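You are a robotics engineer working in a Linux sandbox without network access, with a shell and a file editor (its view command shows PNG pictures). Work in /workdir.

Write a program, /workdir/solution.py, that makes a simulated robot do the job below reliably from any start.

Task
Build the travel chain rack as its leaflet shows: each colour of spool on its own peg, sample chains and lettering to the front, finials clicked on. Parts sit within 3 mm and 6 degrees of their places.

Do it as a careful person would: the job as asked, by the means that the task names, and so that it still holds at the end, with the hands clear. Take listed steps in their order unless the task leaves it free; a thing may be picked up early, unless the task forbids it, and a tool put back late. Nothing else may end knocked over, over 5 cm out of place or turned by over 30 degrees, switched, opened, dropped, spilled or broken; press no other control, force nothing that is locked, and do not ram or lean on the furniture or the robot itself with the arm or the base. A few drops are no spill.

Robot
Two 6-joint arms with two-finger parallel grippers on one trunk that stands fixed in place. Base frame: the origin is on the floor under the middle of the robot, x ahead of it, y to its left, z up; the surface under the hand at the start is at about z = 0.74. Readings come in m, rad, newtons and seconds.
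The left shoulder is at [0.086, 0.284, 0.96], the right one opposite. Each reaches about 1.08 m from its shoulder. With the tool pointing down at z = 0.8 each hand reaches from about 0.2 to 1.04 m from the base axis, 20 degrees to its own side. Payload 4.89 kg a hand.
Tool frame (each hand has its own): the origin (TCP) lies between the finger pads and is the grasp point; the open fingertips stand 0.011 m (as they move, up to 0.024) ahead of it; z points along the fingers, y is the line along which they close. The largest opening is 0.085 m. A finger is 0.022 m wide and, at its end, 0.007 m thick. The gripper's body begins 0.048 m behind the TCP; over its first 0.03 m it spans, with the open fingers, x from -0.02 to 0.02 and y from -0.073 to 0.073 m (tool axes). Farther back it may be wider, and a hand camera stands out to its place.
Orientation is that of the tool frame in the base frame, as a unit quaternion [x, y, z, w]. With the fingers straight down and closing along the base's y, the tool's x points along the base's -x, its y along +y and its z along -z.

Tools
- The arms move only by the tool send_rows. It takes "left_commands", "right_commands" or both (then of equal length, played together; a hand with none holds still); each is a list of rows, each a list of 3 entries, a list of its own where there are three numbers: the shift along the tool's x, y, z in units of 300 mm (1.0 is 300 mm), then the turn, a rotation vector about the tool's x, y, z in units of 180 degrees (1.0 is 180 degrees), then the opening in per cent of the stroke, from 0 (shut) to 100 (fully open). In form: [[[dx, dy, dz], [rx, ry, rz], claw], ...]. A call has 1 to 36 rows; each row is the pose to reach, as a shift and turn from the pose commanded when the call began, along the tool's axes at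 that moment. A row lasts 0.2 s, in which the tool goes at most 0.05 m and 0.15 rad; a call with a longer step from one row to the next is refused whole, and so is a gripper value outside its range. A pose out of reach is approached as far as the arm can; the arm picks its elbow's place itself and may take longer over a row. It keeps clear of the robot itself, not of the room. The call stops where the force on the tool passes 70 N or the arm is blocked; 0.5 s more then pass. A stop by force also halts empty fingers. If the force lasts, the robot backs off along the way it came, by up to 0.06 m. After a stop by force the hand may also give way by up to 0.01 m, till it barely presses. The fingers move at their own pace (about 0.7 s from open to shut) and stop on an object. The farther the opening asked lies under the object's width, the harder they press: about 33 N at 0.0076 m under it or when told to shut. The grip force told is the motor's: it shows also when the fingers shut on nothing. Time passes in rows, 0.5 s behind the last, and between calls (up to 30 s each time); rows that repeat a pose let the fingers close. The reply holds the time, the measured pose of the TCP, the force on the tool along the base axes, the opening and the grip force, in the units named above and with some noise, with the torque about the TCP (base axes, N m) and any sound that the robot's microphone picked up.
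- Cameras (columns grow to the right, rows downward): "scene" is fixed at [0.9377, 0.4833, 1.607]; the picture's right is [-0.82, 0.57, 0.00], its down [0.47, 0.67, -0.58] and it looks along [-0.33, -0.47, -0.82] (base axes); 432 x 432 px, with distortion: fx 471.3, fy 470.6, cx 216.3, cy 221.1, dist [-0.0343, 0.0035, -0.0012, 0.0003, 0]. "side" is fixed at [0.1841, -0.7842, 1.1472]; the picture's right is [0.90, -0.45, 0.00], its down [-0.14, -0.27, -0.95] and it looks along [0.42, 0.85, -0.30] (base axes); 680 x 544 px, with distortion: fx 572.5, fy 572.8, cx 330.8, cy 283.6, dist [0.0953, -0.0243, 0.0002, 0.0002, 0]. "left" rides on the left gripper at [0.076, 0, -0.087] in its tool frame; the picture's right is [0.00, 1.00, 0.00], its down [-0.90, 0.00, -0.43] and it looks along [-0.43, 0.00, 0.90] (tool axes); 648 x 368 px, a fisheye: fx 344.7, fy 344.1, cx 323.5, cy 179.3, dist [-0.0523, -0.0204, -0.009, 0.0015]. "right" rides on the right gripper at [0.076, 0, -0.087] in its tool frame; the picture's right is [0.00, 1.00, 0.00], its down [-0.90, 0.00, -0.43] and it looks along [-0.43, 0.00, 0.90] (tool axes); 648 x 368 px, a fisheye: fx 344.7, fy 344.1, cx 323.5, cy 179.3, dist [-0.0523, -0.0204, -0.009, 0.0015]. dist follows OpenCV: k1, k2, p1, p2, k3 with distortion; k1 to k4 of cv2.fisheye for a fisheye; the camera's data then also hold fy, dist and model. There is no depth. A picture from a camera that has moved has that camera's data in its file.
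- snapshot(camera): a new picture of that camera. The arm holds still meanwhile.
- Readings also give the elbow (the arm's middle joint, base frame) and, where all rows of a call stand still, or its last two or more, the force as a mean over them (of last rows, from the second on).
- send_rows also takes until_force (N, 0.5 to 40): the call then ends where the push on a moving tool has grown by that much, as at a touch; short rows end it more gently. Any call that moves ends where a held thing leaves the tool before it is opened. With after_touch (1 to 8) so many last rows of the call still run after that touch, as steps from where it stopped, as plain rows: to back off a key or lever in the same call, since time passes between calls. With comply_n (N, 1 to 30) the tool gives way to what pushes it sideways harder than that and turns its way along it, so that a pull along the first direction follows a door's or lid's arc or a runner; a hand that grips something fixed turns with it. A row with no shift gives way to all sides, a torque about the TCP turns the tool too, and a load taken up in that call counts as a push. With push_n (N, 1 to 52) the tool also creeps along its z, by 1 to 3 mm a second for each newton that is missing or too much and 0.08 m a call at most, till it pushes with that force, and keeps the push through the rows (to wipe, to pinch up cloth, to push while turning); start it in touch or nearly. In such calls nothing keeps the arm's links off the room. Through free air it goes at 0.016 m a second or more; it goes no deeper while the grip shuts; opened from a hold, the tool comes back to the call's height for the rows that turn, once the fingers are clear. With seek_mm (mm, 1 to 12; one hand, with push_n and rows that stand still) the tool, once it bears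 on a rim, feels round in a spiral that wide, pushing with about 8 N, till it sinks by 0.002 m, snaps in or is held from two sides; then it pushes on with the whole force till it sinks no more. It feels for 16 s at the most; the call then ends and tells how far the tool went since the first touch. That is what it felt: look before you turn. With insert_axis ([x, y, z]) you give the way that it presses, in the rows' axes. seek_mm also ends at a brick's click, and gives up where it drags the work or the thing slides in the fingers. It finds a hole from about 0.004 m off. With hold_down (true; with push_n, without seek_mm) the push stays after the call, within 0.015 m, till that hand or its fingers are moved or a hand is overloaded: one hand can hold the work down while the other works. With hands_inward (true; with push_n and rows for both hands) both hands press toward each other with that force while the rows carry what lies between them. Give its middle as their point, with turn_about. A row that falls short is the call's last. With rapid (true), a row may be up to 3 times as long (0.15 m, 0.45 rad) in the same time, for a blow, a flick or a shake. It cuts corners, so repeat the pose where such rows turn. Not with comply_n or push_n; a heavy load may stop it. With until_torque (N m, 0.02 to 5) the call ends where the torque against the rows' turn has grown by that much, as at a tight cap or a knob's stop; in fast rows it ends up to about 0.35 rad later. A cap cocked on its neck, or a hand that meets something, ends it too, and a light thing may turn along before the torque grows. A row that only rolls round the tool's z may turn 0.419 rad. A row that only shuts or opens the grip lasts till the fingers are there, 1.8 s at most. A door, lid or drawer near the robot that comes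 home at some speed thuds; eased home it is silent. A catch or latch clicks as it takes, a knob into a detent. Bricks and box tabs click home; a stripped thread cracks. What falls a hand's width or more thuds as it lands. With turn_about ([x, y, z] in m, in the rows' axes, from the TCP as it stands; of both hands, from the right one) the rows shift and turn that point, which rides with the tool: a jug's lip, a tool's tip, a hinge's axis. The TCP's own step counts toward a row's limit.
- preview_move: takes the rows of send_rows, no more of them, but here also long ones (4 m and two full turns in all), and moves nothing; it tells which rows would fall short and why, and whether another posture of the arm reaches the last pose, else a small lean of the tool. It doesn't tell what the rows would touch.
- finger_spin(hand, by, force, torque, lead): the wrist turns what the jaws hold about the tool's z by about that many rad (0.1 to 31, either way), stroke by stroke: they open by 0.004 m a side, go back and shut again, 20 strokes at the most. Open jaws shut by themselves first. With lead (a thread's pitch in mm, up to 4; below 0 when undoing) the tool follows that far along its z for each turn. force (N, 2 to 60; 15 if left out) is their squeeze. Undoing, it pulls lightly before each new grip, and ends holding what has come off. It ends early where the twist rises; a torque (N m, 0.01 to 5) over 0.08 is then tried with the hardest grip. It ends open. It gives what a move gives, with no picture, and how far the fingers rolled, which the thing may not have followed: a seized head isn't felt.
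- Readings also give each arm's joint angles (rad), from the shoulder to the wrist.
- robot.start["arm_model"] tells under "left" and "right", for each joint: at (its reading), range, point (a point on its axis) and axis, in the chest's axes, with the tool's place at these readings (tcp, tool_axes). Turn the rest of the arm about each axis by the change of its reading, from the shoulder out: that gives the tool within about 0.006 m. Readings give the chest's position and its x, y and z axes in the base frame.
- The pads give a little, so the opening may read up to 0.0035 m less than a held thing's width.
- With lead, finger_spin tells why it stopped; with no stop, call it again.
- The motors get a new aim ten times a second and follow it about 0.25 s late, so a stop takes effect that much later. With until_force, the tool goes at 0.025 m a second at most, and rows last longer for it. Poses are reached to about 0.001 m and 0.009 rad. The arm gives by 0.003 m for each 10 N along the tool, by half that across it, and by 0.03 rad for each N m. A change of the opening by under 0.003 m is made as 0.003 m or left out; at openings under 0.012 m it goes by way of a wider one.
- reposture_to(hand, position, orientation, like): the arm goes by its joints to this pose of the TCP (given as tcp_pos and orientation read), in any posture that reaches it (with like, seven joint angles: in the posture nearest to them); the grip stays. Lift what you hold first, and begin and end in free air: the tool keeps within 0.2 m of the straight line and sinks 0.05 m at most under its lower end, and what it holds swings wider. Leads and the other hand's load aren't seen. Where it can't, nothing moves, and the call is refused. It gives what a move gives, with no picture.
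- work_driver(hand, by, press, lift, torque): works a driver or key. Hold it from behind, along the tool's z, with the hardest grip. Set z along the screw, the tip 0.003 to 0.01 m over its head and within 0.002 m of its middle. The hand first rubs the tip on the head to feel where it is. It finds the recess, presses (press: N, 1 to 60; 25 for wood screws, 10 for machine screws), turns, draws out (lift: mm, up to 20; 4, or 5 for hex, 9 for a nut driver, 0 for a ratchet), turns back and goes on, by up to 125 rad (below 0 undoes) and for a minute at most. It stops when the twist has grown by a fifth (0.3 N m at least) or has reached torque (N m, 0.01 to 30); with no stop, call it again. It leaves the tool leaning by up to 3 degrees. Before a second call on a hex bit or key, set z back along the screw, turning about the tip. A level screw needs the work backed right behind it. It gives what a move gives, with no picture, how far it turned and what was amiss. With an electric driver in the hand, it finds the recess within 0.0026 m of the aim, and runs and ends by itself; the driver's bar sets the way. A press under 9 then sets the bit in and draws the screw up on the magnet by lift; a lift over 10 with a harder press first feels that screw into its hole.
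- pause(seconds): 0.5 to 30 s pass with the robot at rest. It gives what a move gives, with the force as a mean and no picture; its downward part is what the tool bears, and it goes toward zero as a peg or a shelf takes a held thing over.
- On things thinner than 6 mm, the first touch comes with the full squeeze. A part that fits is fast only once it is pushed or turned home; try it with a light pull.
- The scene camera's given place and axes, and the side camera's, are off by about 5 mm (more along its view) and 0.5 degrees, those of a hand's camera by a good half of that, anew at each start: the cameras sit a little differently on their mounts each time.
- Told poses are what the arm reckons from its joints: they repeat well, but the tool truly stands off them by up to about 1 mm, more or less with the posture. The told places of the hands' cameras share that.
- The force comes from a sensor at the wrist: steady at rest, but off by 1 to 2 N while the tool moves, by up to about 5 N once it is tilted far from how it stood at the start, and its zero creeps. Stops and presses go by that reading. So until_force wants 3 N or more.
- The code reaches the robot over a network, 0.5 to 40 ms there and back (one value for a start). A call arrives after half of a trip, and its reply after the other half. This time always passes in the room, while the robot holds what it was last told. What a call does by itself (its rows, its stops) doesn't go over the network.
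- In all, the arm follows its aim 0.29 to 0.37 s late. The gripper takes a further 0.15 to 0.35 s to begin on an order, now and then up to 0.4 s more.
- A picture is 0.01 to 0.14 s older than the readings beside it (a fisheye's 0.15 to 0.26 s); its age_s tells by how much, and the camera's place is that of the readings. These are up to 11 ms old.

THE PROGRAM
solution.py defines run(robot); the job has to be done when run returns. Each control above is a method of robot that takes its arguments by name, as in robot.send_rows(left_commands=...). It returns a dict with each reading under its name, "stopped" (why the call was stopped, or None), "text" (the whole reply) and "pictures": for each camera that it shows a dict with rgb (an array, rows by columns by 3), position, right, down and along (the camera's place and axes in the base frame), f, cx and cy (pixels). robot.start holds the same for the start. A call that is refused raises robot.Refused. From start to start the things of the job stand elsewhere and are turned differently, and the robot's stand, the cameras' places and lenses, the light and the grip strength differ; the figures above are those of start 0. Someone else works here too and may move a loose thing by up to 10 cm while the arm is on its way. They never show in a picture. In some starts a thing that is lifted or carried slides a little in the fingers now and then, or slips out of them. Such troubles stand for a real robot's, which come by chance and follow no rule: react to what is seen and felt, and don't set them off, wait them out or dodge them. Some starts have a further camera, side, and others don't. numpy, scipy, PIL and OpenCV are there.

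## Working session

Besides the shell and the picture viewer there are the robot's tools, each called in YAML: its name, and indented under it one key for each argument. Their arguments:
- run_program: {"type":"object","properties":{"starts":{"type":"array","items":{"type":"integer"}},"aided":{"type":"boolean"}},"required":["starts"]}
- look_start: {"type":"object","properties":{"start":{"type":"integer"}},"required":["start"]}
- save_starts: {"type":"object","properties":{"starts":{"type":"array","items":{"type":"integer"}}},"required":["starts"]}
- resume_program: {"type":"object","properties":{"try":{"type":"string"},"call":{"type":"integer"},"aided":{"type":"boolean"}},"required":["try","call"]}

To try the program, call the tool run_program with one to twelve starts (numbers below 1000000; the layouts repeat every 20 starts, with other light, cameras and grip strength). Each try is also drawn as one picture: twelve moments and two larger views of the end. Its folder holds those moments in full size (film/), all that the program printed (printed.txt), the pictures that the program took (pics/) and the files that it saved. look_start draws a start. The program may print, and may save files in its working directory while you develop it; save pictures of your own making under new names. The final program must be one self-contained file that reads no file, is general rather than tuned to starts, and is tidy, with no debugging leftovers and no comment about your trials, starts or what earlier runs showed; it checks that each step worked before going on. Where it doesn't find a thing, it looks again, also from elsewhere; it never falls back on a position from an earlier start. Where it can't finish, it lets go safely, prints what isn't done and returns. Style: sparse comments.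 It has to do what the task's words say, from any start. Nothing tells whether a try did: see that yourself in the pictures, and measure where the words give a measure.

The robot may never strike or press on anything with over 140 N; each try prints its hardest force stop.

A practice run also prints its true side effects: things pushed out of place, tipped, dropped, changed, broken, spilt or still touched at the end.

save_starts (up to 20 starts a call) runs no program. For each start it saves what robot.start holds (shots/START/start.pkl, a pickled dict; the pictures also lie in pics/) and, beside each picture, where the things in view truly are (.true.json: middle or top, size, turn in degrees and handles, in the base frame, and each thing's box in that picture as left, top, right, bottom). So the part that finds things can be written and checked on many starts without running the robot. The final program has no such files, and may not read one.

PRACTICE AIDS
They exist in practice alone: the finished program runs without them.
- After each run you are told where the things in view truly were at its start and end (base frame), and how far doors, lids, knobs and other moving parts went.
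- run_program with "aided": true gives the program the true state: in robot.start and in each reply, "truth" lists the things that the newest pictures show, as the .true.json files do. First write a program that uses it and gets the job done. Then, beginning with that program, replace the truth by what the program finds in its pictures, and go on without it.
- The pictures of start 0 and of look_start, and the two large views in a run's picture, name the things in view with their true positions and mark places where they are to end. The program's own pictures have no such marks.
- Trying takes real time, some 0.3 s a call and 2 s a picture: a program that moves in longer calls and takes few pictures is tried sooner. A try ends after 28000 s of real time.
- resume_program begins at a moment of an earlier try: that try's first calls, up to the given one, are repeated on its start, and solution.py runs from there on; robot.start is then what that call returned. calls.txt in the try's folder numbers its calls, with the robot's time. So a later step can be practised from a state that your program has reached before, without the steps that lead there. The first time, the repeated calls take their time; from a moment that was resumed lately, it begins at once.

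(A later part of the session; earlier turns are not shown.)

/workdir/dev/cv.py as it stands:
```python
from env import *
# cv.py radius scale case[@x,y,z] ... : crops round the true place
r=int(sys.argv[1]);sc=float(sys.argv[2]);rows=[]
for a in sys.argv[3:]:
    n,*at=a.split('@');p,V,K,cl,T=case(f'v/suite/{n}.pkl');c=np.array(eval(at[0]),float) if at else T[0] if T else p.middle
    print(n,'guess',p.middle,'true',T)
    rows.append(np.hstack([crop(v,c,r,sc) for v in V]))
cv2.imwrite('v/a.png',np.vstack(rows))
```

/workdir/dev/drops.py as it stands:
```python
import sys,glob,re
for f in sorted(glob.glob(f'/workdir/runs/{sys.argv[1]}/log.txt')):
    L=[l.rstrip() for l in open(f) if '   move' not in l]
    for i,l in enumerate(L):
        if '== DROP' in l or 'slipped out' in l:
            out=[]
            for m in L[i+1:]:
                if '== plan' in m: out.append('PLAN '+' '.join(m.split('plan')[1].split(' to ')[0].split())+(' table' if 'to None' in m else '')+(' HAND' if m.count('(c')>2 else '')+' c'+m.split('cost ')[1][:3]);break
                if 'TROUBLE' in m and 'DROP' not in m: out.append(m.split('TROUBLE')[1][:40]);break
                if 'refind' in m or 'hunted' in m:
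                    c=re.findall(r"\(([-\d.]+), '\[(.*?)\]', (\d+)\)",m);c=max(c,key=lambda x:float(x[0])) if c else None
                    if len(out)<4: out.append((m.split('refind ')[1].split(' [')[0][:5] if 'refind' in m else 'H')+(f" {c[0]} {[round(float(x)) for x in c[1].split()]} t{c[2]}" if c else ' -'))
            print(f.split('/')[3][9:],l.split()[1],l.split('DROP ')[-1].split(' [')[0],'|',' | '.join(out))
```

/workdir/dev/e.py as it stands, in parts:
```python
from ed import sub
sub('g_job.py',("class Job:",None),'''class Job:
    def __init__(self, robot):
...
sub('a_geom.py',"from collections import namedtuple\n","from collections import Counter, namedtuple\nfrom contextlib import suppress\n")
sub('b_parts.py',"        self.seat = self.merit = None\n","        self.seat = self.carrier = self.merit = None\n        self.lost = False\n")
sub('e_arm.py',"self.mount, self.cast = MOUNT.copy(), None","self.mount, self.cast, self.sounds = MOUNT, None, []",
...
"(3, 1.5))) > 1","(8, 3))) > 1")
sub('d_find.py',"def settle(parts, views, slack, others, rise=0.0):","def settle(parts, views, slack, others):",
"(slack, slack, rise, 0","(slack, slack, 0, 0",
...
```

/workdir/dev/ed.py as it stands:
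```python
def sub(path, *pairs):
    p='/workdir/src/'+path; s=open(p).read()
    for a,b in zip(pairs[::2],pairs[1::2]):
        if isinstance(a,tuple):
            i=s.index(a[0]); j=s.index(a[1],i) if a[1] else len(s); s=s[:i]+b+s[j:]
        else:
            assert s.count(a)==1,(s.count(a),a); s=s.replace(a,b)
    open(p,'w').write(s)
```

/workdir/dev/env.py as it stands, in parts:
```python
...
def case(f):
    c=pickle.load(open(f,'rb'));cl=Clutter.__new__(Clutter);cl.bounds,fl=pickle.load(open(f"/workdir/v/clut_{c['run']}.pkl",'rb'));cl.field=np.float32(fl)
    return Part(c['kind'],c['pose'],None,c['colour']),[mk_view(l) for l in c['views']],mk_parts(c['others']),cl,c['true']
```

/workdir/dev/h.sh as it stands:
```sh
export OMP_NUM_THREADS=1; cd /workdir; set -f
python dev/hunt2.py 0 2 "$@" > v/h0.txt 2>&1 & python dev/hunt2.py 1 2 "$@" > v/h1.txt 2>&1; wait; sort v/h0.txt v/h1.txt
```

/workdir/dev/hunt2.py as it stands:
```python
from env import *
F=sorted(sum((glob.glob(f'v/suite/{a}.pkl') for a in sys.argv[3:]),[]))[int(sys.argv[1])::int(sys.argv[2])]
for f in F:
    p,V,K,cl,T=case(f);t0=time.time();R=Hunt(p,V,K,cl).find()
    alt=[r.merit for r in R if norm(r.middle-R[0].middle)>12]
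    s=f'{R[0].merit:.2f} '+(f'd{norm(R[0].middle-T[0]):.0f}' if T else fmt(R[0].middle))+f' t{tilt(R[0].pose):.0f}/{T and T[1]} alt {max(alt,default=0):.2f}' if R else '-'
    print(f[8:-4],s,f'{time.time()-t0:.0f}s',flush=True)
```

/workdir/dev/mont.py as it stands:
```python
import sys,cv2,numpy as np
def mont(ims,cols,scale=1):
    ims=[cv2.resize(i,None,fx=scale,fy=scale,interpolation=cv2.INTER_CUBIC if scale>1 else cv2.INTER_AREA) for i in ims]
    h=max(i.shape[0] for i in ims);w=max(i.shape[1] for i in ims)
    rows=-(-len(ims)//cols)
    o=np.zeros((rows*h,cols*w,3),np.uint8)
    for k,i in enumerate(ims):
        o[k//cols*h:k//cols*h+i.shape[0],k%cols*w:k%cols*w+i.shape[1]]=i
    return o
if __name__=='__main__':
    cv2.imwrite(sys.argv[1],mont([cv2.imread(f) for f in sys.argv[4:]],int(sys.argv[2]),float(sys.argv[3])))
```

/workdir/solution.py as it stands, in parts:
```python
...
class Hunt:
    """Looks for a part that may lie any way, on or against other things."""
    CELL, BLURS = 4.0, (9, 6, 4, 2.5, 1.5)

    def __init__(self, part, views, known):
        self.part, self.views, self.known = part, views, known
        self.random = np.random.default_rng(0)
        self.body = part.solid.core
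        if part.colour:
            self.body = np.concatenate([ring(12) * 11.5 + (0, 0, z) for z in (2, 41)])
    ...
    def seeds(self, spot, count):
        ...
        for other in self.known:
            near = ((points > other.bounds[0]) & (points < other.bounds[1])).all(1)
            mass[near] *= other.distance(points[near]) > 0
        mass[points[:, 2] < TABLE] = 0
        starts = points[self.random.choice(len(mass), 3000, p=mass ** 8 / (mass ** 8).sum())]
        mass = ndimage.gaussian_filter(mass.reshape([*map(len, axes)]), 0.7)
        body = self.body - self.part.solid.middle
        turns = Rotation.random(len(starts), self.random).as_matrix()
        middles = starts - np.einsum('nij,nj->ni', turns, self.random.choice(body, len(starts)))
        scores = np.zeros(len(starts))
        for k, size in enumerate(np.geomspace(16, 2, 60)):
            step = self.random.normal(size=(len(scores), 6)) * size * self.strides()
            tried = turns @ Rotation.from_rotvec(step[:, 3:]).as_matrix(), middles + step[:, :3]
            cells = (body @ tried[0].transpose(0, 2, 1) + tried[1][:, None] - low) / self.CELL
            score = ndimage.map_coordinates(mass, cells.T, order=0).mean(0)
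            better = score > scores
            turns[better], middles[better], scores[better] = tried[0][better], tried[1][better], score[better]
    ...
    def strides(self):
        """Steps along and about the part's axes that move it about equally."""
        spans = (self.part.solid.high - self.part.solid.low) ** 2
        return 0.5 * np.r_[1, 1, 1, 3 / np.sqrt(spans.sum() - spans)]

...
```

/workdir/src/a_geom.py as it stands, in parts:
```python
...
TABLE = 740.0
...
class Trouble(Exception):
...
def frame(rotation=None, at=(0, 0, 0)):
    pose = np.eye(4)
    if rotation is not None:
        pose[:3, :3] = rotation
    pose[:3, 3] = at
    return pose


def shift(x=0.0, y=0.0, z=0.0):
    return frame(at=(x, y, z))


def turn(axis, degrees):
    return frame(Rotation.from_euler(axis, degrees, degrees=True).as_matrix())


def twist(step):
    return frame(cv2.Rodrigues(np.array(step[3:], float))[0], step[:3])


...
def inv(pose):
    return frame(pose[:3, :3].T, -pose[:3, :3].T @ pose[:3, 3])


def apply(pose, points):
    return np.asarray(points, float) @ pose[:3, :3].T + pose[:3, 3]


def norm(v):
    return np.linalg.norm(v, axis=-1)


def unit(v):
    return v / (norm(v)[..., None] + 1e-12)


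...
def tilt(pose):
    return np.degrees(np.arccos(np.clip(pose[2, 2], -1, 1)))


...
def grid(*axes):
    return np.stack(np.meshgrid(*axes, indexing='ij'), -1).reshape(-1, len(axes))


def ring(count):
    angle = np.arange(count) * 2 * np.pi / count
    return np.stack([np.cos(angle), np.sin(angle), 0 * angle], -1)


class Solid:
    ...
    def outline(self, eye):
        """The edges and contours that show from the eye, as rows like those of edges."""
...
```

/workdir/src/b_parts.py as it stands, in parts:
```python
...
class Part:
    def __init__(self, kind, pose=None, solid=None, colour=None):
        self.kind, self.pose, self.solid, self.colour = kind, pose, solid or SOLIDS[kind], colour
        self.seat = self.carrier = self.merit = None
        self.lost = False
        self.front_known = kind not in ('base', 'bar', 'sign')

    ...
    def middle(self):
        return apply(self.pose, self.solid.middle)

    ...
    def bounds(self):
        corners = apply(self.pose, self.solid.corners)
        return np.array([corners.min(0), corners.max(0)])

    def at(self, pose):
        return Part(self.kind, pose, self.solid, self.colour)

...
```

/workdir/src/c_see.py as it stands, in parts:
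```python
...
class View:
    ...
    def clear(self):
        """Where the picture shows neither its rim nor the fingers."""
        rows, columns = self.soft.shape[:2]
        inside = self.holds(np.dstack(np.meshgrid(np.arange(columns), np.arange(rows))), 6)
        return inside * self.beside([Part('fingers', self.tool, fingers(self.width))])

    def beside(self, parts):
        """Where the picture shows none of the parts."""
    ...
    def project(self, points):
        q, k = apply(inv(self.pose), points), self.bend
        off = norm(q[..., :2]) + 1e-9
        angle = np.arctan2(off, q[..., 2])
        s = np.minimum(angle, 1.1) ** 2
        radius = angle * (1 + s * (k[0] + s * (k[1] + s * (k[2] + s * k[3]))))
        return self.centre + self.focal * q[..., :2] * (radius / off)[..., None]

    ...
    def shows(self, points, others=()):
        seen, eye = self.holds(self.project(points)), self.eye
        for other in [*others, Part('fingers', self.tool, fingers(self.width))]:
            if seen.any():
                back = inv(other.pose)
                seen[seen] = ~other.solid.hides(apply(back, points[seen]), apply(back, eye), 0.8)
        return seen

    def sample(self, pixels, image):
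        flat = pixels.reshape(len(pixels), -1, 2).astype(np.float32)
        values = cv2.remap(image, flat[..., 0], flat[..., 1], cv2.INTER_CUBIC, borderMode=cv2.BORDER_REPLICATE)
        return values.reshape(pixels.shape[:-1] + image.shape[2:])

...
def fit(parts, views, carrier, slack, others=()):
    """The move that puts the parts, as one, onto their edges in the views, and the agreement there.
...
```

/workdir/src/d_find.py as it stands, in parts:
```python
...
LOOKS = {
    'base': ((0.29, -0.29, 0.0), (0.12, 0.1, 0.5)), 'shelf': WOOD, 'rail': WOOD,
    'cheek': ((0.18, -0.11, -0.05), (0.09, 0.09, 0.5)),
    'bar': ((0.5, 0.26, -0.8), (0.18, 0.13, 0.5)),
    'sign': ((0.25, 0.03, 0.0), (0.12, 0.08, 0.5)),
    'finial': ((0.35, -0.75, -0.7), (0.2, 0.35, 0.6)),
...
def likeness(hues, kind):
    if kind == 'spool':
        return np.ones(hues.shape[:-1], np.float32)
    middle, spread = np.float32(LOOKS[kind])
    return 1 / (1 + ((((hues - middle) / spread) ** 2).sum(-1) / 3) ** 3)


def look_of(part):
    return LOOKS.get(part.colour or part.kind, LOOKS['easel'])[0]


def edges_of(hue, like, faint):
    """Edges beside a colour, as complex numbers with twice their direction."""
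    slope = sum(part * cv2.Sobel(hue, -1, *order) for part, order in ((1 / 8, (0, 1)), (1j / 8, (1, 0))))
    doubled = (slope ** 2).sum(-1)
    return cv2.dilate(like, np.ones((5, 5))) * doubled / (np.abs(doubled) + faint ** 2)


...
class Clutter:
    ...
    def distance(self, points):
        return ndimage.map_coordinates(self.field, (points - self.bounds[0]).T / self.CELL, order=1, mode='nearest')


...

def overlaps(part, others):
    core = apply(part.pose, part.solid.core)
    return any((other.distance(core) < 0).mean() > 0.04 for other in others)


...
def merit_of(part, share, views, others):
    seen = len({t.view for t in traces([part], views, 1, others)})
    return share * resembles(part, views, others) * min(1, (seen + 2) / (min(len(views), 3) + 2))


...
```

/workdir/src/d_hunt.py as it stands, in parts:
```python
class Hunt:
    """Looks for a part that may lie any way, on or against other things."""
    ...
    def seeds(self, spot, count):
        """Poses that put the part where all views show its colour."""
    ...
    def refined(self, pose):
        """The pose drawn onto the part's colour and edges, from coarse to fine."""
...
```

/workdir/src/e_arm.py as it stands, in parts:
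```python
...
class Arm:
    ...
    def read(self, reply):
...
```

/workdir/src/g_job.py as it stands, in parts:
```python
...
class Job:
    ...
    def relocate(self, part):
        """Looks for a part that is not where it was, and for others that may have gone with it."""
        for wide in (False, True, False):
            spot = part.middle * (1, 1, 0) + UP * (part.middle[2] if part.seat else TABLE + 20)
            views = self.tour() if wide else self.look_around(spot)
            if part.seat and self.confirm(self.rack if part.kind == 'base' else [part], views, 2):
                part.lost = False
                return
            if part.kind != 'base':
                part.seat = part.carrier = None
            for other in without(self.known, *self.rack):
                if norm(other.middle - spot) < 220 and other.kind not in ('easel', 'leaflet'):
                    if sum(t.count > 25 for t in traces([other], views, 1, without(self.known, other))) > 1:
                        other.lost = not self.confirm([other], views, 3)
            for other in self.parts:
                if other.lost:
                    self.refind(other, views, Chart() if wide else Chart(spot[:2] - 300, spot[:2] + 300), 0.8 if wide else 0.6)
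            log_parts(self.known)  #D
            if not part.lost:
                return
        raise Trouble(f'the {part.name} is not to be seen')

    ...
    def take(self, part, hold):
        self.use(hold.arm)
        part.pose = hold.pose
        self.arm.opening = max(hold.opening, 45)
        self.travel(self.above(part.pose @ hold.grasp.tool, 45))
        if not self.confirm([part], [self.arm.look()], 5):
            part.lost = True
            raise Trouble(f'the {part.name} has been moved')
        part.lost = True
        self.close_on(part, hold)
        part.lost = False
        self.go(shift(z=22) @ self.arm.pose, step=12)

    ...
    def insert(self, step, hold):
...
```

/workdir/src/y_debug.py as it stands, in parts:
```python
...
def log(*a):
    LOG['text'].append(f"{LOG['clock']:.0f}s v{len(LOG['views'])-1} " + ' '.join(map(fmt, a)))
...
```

View /workdir/v/a.png

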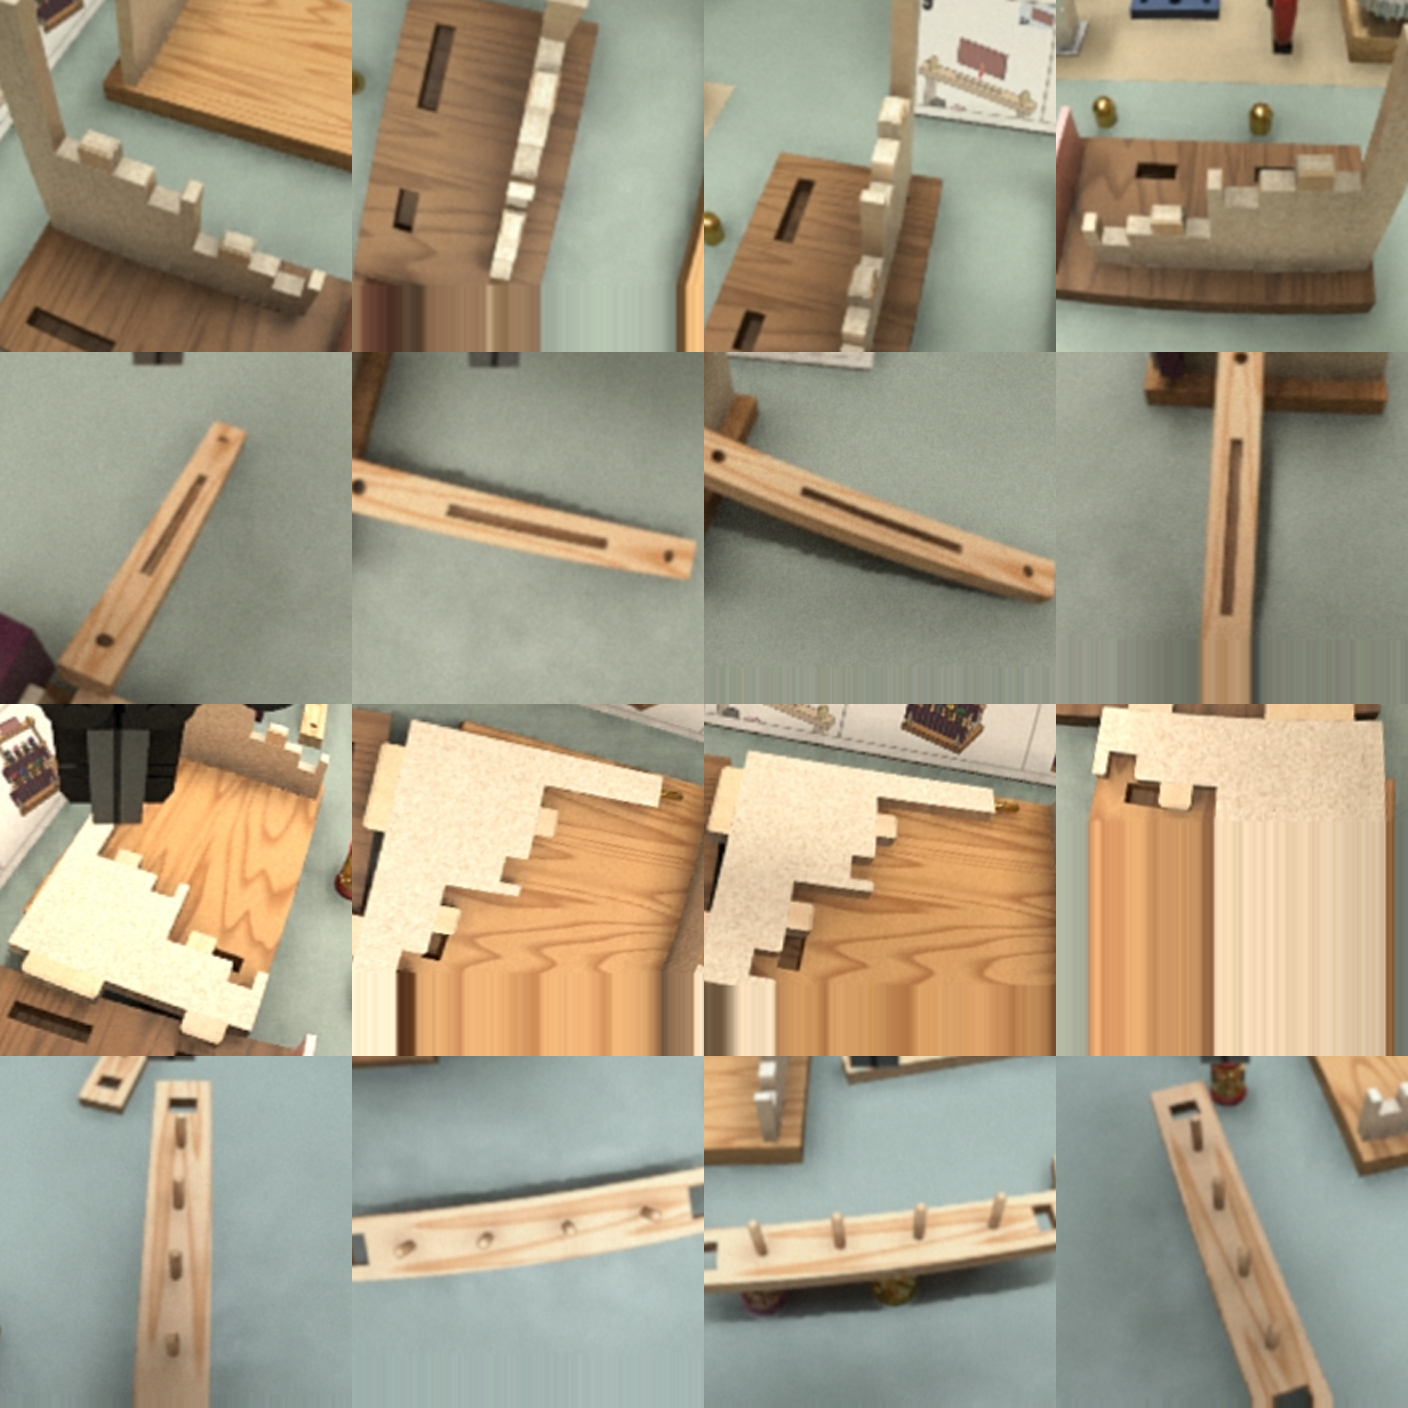

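```bash
cd /workdir && export OMP_NUM_THREADS=1 && cat > dev/hunt3.py <<'E'
from env import *
rows=[]
for n in sys.argv[1:]:
    p,V,K,cl,T=case(f'v/suite/{n}.pkl');H=Hunt(p,V,K,cl);print(n)
    S=H.seeds(p.middle,16)
    print(' seeds',' '.join(f'{norm(p.at(s).middle-T[0]):.0f}/{tilt(s):.0f}' for s in S) if T else [p.at(s).middle.round() for s in S[:6]])
    R=[p.at(H.refined(s)) for s in S]
    if T: print(' ref  ',' '.join(f'{norm(r.middle-T[0]):.0f}/{tilt(r.pose):.0f}' for r in R))
    rows.append(np.hstack([cv2.resize(cv2.rotate(np.uint8(np.clip(m[-1][...,0],0,1)*255),cv2.ROTATE_180),None,fx=.5,fy=.5) for m in H.maps]))
cv2.imwrite('v/a.png',np.vstack(rows))
E
python dev/hunt3.py 013_61_021_cheek 013_64_125_rail 013_67_021_cheek 013_69_025_shelf
```

```text
013_61_021_cheek
 seeds 13/14 22/66 22/69 109/147 35/17 12/97 28/9 19/19 21/15 29/28 117/147 36/13 74/23 67/84 14/101 133/88
 ref   7/12 13/76 13/70 118/139 12/16 14/93 2/0 7/11 7/11 26/26 115/140 18/15 56/20 81/89 11/93 146/88
013_64_125_rail
 seeds 3/134 2/34 5/46 10/92 15/82 16/70 11/90 8/78 9/55 19/93 11/54 3/80 9/61 17/116 11/67 7/55
 ref   14/94 7/115 9/85 13/119 21/88 29/83 20/88 14/115 21/87 29/88 17/87 16/88 19/88 23/94 10/85 18/88
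013_67_021_cheek
 seeds 26/82 91/30 101/84 95/23 104/13 100/21 45/61 51/61 92/18 89/87 253/94 245/83 99/79 65/51 94/28 89/34
 ref   3/84 88/28 99/101 79/23 99/16 100/17 15/70 23/71 93/19 88/95 259/80 253/83 94/76 43/56 87/24 87/26
013_69_025_shelf
 seeds 25/60 32/118 36/91 23/80 27/101 25/85 27/94 28/94 29/113 21/78 17/74 30/71 33/131 14/51 34/84 25/80
 ref   47/91 51/124 55/86 44/91 50/115 45/114 47/116 43/150 47/115 48/133 44/93 51/89 52/120 28/45 49/123 48/120
```

View /workdir/v/a.png

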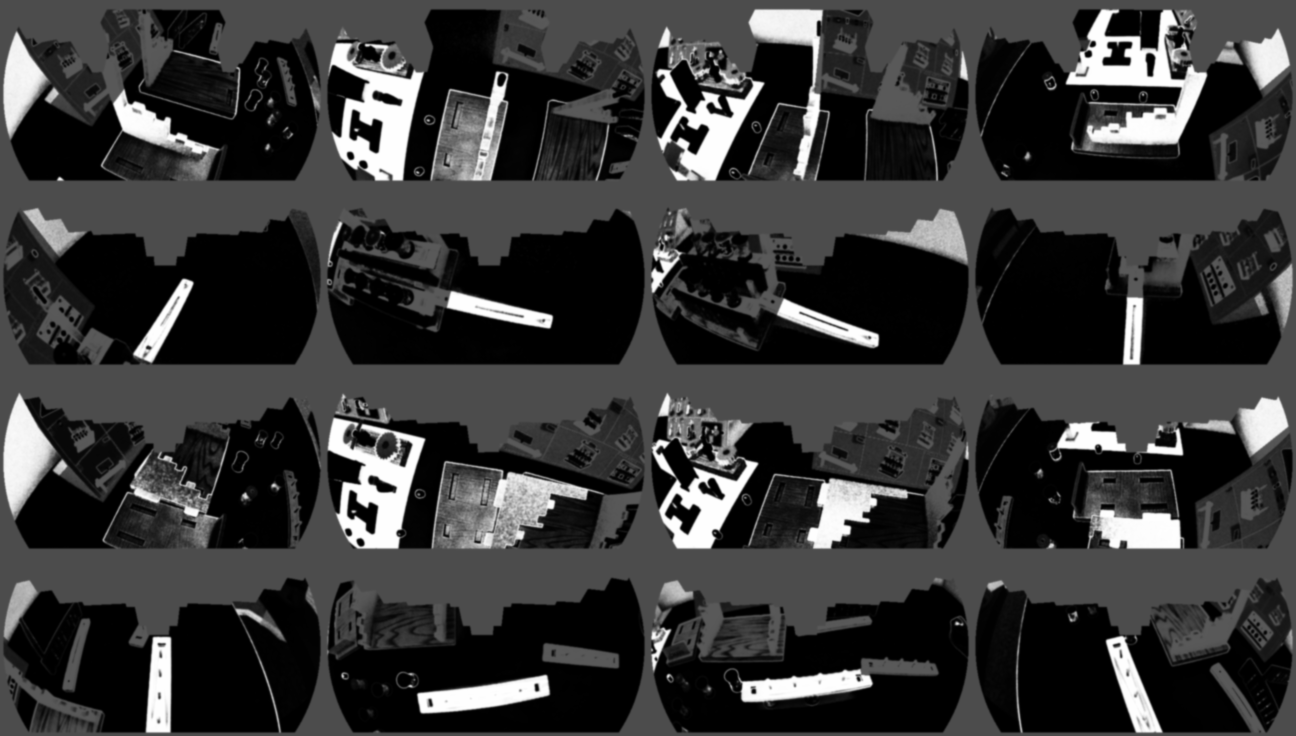

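```bash
cd /workdir && export OMP_NUM_THREADS=1 && python dev/drops.py '013_start78' | cut -c1-250;python dev/drops.py '013_start67' | cut -c1-250; python dev/cv.py 60 2.4 013_67_073_green 013_69_038_black 013_78_041_white; cp v/a.png v/b.png; python dev/hunt3.py 013_67_073_green 013_78_041_white 013_68_099_finial 013_78_079_finial
```

```text
78 v37 white spool 4 | white 0.19 [534, 68, 754] t90 | H 0.18 [566, 411, 820] t135 | white 0.42 [899, 520, 762] t0 | H 0.42 [899, 520, 762] t0 |  the white spool is not to be seen
67 v17 cheek 2 | cheek 0.3 [725, 429, 745] t90 | H 0.92 [708, 79, 766] t90 | PLAN cheek HAND c3.7
67 v32 shelf 5 | shelf 0.91 [518, 56, 758] t0 | PLAN shelf c1.7
67 v69 green spool 7 | green 0.44 [552, -70, 754] t90 | H 0.44 [552, -70, 754] t90 | green 0.66 [551, -71, 754] t90 | H 0.66 [551, -71, 754] t90 | PLAN green spool c3.0
67 v95 bar 2 | bar 0.93 [784, -240, 766] t0 | PLAN bar c2.0
67 v108 rail 0 | rail 0.98 [657, -270, 747] t0 | PLAN rail c1.0
67 v117 finial 0 | finia 0.99 [694, 324, 751] t0 | PLAN finial c1.0
67 v130 sign 6 | sign 0.92 [695, 341, 742] t90 | PLAN sign HAND c5.5
013_67_073_green guess [629.66  48.82 876.34] true (array([551., -70., 753.]), 90)
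013_69_038_black guess [734.61  99.13 886.51] true (array([795.,  65., 774.]), 90)
013_78_041_white guess [653.01 328.77 812.08] true (array([656., 289., 766.]), 64)
013_67_073_green
 seeds 251/87 249/91 251/88 313/88 310/90 312/83 314/87 315/90 311/83 316/92 312/76 316/90 308/92 307/110 310/68 318/89
 ref   254/97 256/128 259/85 319/105 320/136 316/56 314/113 315/100 332/87 325/64 316/45 323/78 318/47 317/97 309/39 320/96
013_78_041_white
 seeds 190/68 186/113 188/97 191/95 186/104 191/95 195/90 186/159 191/67 194/87 187/18 189/117 194/94 195/108 190/92 197/71
 ref   167/38 154/34 168/118 174/115 168/147 174/47 176/116 165/152 179/47 170/40 165/24 156/37 170/141 172/126 157/36 180/48
013_68_099_finial
 seeds [array([742., 562., 806.]), array([743., 567., 802.]), array([739., 557., 811.]), array([746., 571., 799.]), array([745., 563., 802.]), array([742., 556., 806.])]
013_78_079_finial
 seeds [array([760., 511., 846.]), array([758., 515., 840.])]
```

View /workdir/v/b.png

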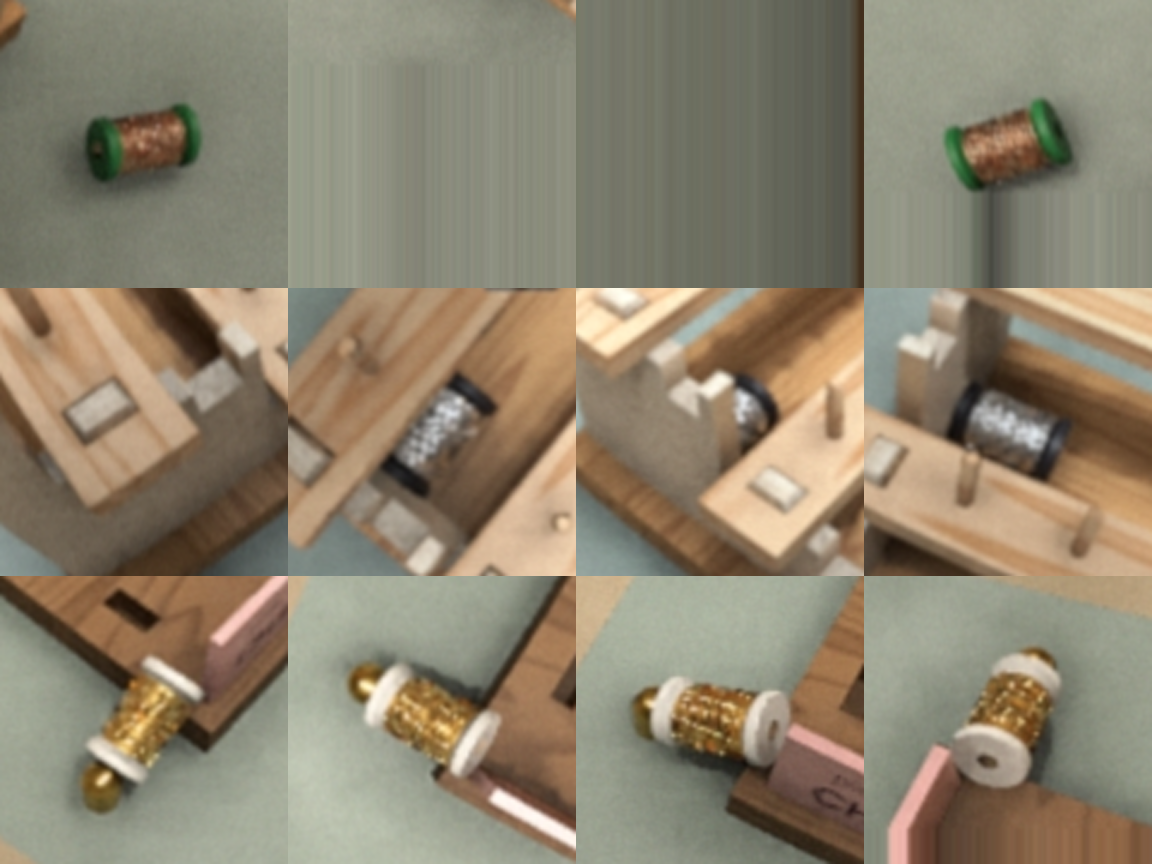

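View /workdir/v/a.png

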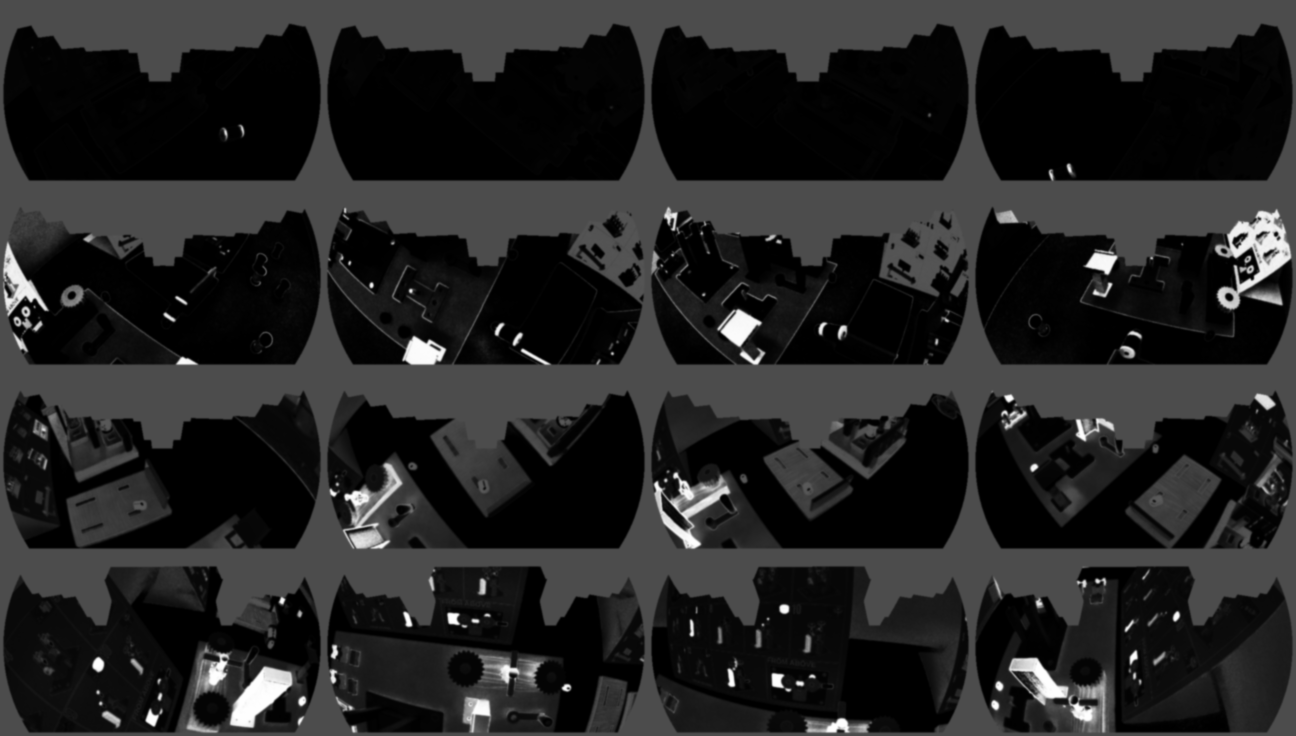

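```bash
cd /workdir && export OMP_NUM_THREADS=1 && cat > src/d_hunt.py <<'E'
class Hunt:
    """Looks for a part that may lie any way, on or against other things."""
    CELL, BLURS = 4.0, (7, 5, 3.5, 2.5, 1.5)

    def __init__(self, part, views, known, clutter):
        self.part, self.views, self.known, self.clutter = part, views, known, clutter
        self.random = np.random.default_rng(0)
        self.body = part.solid.core
        if part.colour:
            self.body = np.concatenate([ring(12) * 11.5 + (0, 0, z) for z in (2, 41)])
        self.masks = [self.mask(view) for view in views]
        self.maps = [self.borders(view, mask) for view, mask in zip(views, self.masks)]

    def mask(self, view):
        """Where the view shows the part's colour and no known thing accounts for it."""
        mask = likeness(view.hue, self.part.colour or self.part.kind) * (1 - likeness(view.hue, 'table'))
        for kind in {other.kind for other in self.known}:
            covered = 1 - view.beside([other for other in self.known if other.kind == kind])
            mask *= 1 - 0.55 * covered * likeness(view.hue, kind)
        return mask

    def borders(self, view, mask):
        """At each blur: the slope of the mask, and the picture's edges beside it."""
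        edges = edges_of(view.hue, mask, 0.04)
        stack = np.dstack([*np.gradient(mask)[::-1], edges.real, edges.imag]) * view.clear[..., None]
        return [cv2.GaussianBlur(stack, (0, 0), blur) for blur in self.BLURS]

    def mass(self, points):
        """How far the views agree that the part fills these points."""
        total, seen = 0, 1e-6
        for view, mask in zip(self.views, self.masks):
            stack = np.dstack([np.log(0.1 + cv2.GaussianBlur(mask, (0, 0), 2)) * view.clear, view.clear])
            values = view.sample(view.project(points), stack).reshape(-1, 2)
            total, seen = total + values[:, 0], seen + np.abs(values[:, 1])
        mass, points = np.exp(np.minimum(total / seen, 0)) * np.clip(seen - 1.2, 0, 1), points.reshape(-1, 3)
        for other in self.known:
            near = ((points > other.bounds[0]) & (points < other.bounds[1])).all(1)
            mass[near] *= 1 - 0.7 * (other.distance(points[near]) < 0)
        mass *= np.clip(self.clutter.distance(points) / 60 + 0.4, 0.2, 1)
        return mass * (points[:, 2] > TABLE)

    def seeds(self, count):
        """Poses, in several places, that put as much of the part as may be where its colour shows."""
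        solid = self.part.solid
        low = np.r_[self.part.middle[:2] - 240, TABLE - self.CELL / 2]
        axes = [np.arange(a, a + span - 1, self.CELL) for a, span in zip(low, (480, 480, 240))]
        points = grid(*axes)
        mass = self.mass(points.reshape(len(axes[0]), -1, 3)).reshape([*map(len, axes)])
        odds = (mass ** 6 / (ndimage.uniform_filter(mass ** 4, 15) + 1e-4)).ravel()
        body, spans = self.body - solid.middle, np.ptp(solid.core, axis=0) + 4
        turns = Rotation.random(2500, self.random).as_matrix()
        middles = self.random.choice(points, len(turns), p=odds / odds.sum())
        middles -= np.einsum('nij,nj->ni', turns, self.random.choice(body, len(turns)))
        scores = np.zeros(len(turns))
        for size in np.geomspace(16, 2, 70):
            step = self.random.normal(size=(len(turns), 6)) * size * self.strides()
            tried = turns @ Rotation.from_rotvec(step[:, 3:]).as_matrix(), middles + step[:, :3]
            cells = (body @ tried[0].transpose(0, 2, 1) + tried[1][:, None] - low) / self.CELL
            sights = unit([view.eye for view in self.views] - tried[1][:, None]) @ tried[0]
            score = ndimage.map_coordinates(mass, cells.T, order=0).mean(0) * (np.abs(sights) / spans).mean((1, 2)) ** 0.4
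            better = score > scores
            turns[better], middles[better], scores[better] = tried[0][better], tried[1][better], score[better]
        seeds = []
        for k in np.argsort(-scores):
            seed = self.part.at(frame(turns[k], middles[k]) @ shift(*-solid.middle))
            near = [other for other in seeds if norm(other.middle - seed.middle) < solid.radius / 2 + 20]
            if len(seeds) < count and len(near) < 2 + solid.radius / 25:
                if all(other.distance(apply(seed.pose, self.body)).max() > 3 for other in near):
                    seeds.append(seed)
        return [seed.pose for seed in seeds]

    def strides(self):
        """Steps along and about the part's axes that move it about equally."""
        spans = (self.part.solid.high - self.part.solid.low) ** 2
        return 0.5 * np.r_[1, 1, 1, 3 / np.sqrt(spans.sum() - spans)]

    def refined(self, pose):
        """The pose drawn onto the borders of the part's colour, from coarse to fine."""
        solid = self.part.solid
        for level, blur in enumerate(self.BLURS):
            sights = []
            for view, maps in zip(self.views, self.maps):
                rows = solid.outline(apply(inv(pose), view.eye))
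                rows = rows[::len(rows) // 90 + 1]
                rows = rows[view.shows(apply(pose, rows[:, 0]), self.known)]
                if len(rows) and blur < solid.radius / 6:
                    along, out = view.project(apply(pose, rows[:, 0] + [rows[:, 1], rows[:, 2]])) - view.project(apply(pose, rows[:, 0]))
                    across = unit(along)[:, ::-1] * (1, -1)
                    doubled = (across @ (1j, 1)) ** 2
                    weights = np.c_[-2 * across * np.sign((across * out).sum(1))[:, None], doubled.real, doubled.imag]
                    sights.append((view, maps[level], rows[:, 0] - solid.middle, weights))
            centred, mean, spread = pose @ shift(*solid.middle), np.zeros(6), 1.5 * blur * self.strides()
            for _ in range(3 if sights else 0):
                steps = mean + spread * self.random.normal(size=(100, 6))
                turns = centred[:3, :3] @ Rotation.from_rotvec(steps[:, 3:]).as_matrix()
                score = np.zeros(len(steps))
                for view, image, points, weights in sights:
                    pixels = view.project(points @ turns.transpose(0, 2, 1) + apply(centred, steps[:, :3])[:, None])
                    score += (view.sample(pixels, image) * weights).sum((1, 2))
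                best = steps[np.argsort(-score)[:10]]
                mean, spread = best.mean(0), (best.std(0) + 0.3 * spread) / 1.2
            pose = centred @ twist(mean) @ shift(*-solid.middle)
        return pose

    def find(self):
        found = []
        for seed in self.seeds(24):
            part = self.part.at(self.refined(seed))
            carrier = part.pose @ shift(*part.solid.middle)
            move, share = fit([part], self.views, carrier, np.r_[1, 1, 1, np.degrees(2 * self.strides()[3:])], self.known)
            part.pose = move @ part.pose
            part.merit = merit_of(part, share, self.views, self.known) - 0.05
            part.share = share  #D
            if part.bounds[0, 2] > TABLE - 12 and not overlaps(part, self.known, 0.2):
                found.append(part)
        return sorted(found, key=lambda part: -part.merit)


E
python - <<'E'
import sys; sys.path.insert(0,'dev')
from ed import sub
sub('d_find.py',"    if kind == 'spool':\n        return np.ones","    if kind not in LOOKS:\n        return np.ones",("def look_of","def edges_of"),"",
"def overlaps(part, others):","def overlaps(part, others, share=0.04):",".mean() > 0.04 for",".mean() > share for")
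s=open('dev/hunt3.py').read().replace("H.seeds(p.middle,16)","H.seeds(24)").replace("m[-1][...,0]","m").replace("H.maps","H.masks");open('dev/hunt3.py','w').write(s)
s=open('dev/hunt2.py').read().replace("{R[0].merit:.2f} '","{R[0].merit:.2f}({R[0].share:.2f}) '");open('dev/hunt2.py','w').write(s)
E
time sh dev/h.sh '*'
```

```text
013_61_021_cheek 0.25(0.30) d238 t57/0 alt 0.22 11s
013_61_038_cheek 0.24(0.29) d244 t74/0 alt 0.24 11s
013_63_033_black 0.87(0.92) d1 t180/0 alt 0.29 8s
013_63_058_blue 0.87(0.92) d1 t178/0 alt -0.01 8s
013_63_071_green 0.87(0.92) d1 t178/0 alt -0.05 9s
013_63_100_sign 0.89(0.94) [776.9 174.8 761.9] t92/None alt 0.31 9s
013_64_034_cheek 0.66(0.71) d4 t89/88 alt 0.40 12s
013_64_053_black 0.74(0.79) d1 t90/90 alt 0.44 7s
013_64_074_red 0.90(0.95) d0 t1/0 alt -0.01 8s
013_64_083_blue 0.92(0.97) d1 t179/0 alt 0.29 8s
013_64_092_yellow 0.88(0.93) d1 t0/0 alt 0.14 8s
013_64_101_green 0.87(0.92) d1 t2/0 alt -0.05 8s
013_64_110_bar 0.89(0.94) d1 t90/90 alt 0.69 10s
013_64_125_rail 0.91(0.96) d1 t161/19 alt 0.50 8s
013_64_147_finial 0.62(0.67) [813.7 72.1 750.2] t111/None alt 0.38 8s
013_64_152_finial 0.40(0.45) [874.8 53.2 765.3] t96/None alt 0.40 7s
013_67_021_cheek 0.92(0.97) d0 t90/90 alt 0.31 11s
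013_67_036_shelf 0.87(0.92) d1 t0/0 alt 0.47 13s
013_67_073_green 0.60(0.82) d2 t88/90 alt 0.02 6s
013_67_090_green 0.82(0.87) d1 t89/90 alt 0.01 8s
013_67_099_bar 0.91(0.96) d1 t1/0 alt 0.47 10s
013_67_112_rail 0.93(0.98) d2 t1/0 alt 0.65 9s
013_67_121_finial 0.95(1.00) [693.8 323.9 750.2] t0/None alt 0.42 7s
013_67_134_sign 0.80(0.85) [695.3 339.5 743.8] t93/None alt 0.34 7s
013_67_139_sign 0.85(0.90) [689.0 345.7 741.9] t91/None alt 0.56 8s
013_68_029_shelf 0.90(0.95) d1 t1/0 alt 0.53 11s
013_68_050_purple 0.91(0.96) d1 t1/0 alt -0.05 7s
013_68_063_blue 0.91(0.96) d1 t1/0 alt 0.01 6s
013_68_088_rail 0.87(0.92) d1 t84/84 alt 0.58 11s
013_68_099_finial 0.68(0.73) [674.3 349.2 766.6] t69/None alt 0.38 7s
013_68_099_sign 0.31(0.50) [658.6 477.9 749.8] t61/None alt 0.26 6s
013_68_116_finial 0.31(0.36) [709.9 539.1 824.1] t110/None alt 0.31 5s
013_68_116_sign 0.56(0.61) [926.6 615.7 835.3] t152/None alt 0.56 8s
013_69_025_pink 0.21(0.32) d290 t138/0 alt 0.17 7s
013_69_025_shelf 0.93(0.98) d26 t179/0 alt 0.88 13s
013_69_025_yellow 0.23(0.28) d241 t113/0 alt 0.20 8s
013_69_038_black 0.32(0.47) d321 t23/90 alt 0.26 7s
013_69_038_pink 0.69(0.92) d2 t1/0 alt 0.25 6s
013_69_038_yellow 0.94(0.99) d2 t1/0 alt 0.20 6s
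013_69_055_black 0.36(0.43) d491 t142/90 alt 0.35 8s
013_72_025_shelf 0.90(0.95) d1 t0/0 alt 0.59 13s
013_72_046_white 0.89(0.94) d0 t1/0 alt 0.30 8s
013_72_055_purple 0.82(0.87) d1 t87/90 alt 0.35 8s
013_72_072_purple 0.80(0.85) d1 t90/90 alt -0.05 8s
013_78_041_white 0.79(0.84) d0 t65/64 alt 0.27 6s
013_78_058_white 0.16(0.21) d458 t111/64 alt 0.16 7s
013_78_079_finial 0.56(0.61) [962.5 571.2 892.8] t56/None alt 0.44 6s
013_78_083_finial 0.56(0.61) [961.7 569.7 893.3] t47/None alt 0.50 7s
real	3m27.687s
user	6m29.406s
sys	0m8.553s
```

```bash
cd /workdir && export OMP_NUM_THREADS=1 && python - <<'E'
import sys; sys.path.insert(0,'dev')
from ed import sub
sub('d_hunt.py',("    def find(self):",None),'''    def fitted(self, pose):
        part = self.part.at(pose)
        slack = np.r_[1, 1, 1, np.degrees(2 * self.strides()[3:])]
        move, share = fit([part], self.views, pose @ shift(*part.solid.middle), slack, self.known)
        part.pose = move @ pose
        possible = part.bounds[0, 2] > TABLE - 12 and not overlaps(part, self.known, 0.25)
        # turned over, a part hides edges that would tell against it
        part.merit = possible * merit_of(part, share, self.views, self.known) + 0.03 * part.pose[2, 2] - 0.07
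        part.share = share  #D
        return part

    def find(self):
        found = [self.fitted(pose) for pose in (self.part.pose, self.part.origin)]
        found += [self.fitted(self.refined(seed)) for seed in [self.part.origin, *self.seeds(24)]]
        best, centre = max(found, key=lambda part: part.merit), shift(*(self.body.min(0) + self.body.max(0)) / 2)
        found += [self.fitted(best.pose @ centre @ turn(axis, 180) @ inv(centre)) for axis in 'xyz']
        return sorted(found + [self.fitted(best.pose)], key=lambda part: -part.merit)


''')
sub('b_parts.py',"        self.seat = self.carrier = self.merit = None\n        self.lost = False","        self.seat = self.carrier = self.merit = None\n        self.origin, self.lost = pose, False")
sub('g_job.py',"        part.lost = True\n        self.close_on","        part.origin, part.lost = part.pose, True\n        self.close_on",
"""        for wide in (False, True, False):
            spot""","""        last = part.pose
        for wide in (False, True, False):
            spot""","""        raise Trouble(f'the {part.name} is not to be seen')""","""        part.pose = last
        raise Trouble(f'the {part.name} is not to be seen')""")
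s=open('dev/env.py').read().replace("    return Part(c['kind'],c['pose'],None,c['colour']),[mk","    p=Part(c['kind'],c['pose'],None,c['colour']);p.origin=c.get('origin',shift(z=-22)@p.pose)\n    return p,[mk");open('dev/env.py','w').write(s)
E
time sh dev/h.sh '*cheek' '*rail' '*shelf' '*sign' '*bar' '*finial'
```

```text
013_61_021_cheek 0.83(0.87) d2 t0/0 alt 0.24 15s
013_61_038_cheek 0.84(0.88) d2 t0/0 alt 0.26 14s
013_63_100_sign 0.87(0.94) [776.9 174.8 761.9] t88/None alt 0.26 10s
013_64_034_cheek 0.60(0.67) d2 t82/88 alt 0.39 12s
013_64_110_bar 0.88(0.95) d1 t90/90 alt 0.64 11s
013_64_125_rail 0.92(0.97) d0 t19/19 alt 0.51 12s
013_64_147_finial 0.61(0.71) [814.4 72.7 750.8] t150/None alt 0.46 8s
013_64_152_finial 0.45(0.50) [788.9 52.7 765.2] t56/None alt 0.34 8s
013_67_021_cheek 0.90(0.97) d0 t90/90 alt 0.26 12s
013_67_036_shelf 0.88(0.92) d1 t0/0 alt 0.50 14s
013_67_099_bar 0.92(0.96) d1 t1/0 alt 0.46 10s
013_67_112_rail 0.94(0.98) d2 t1/0 alt 0.59 11s
013_67_121_finial 0.96(1.00) [693.8 323.9 749.9] t0/None alt 0.46 7s
013_67_134_sign 0.78(0.85) [695.4 339.9 743.5] t88/None alt 0.51 8s
013_67_139_sign 0.83(0.90) [689.0 345.8 742.0] t90/None alt 0.46 9s
013_68_029_shelf 0.91(0.95) d1 t0/0 alt 0.54 15s
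013_68_088_rail 0.85(0.92) d1 t84/84 alt 0.57 13s
013_68_099_finial 0.70(0.76) [674.1 349.6 767.4] t74/None alt 0.33 8s
013_68_099_sign 0.84(0.88) [632.6 328.1 775.1] t8/None alt 0.33 8s
013_68_116_finial 0.46(0.53) [552.8 630.4 747.4] t86/None alt 0.34 8s
013_68_116_sign 0.62(0.67) [943.7 627.1 802.0] t67/None alt 0.54 9s
013_69_025_shelf 0.89(0.93) d1 t0/0 alt 0.87 15s
013_72_025_shelf 0.91(0.95) d1 t0/0 alt 0.60 15s
013_78_079_finial 0.58(0.63) [962.7 571.1 892.6] t53/None alt 0.39 7s
013_78_083_finial 0.58(0.63) [961.5 569.8 893.3] t45/None alt 0.48 8s
real	2m14.753s
user	4m19.012s
sys	0m5.045s
```

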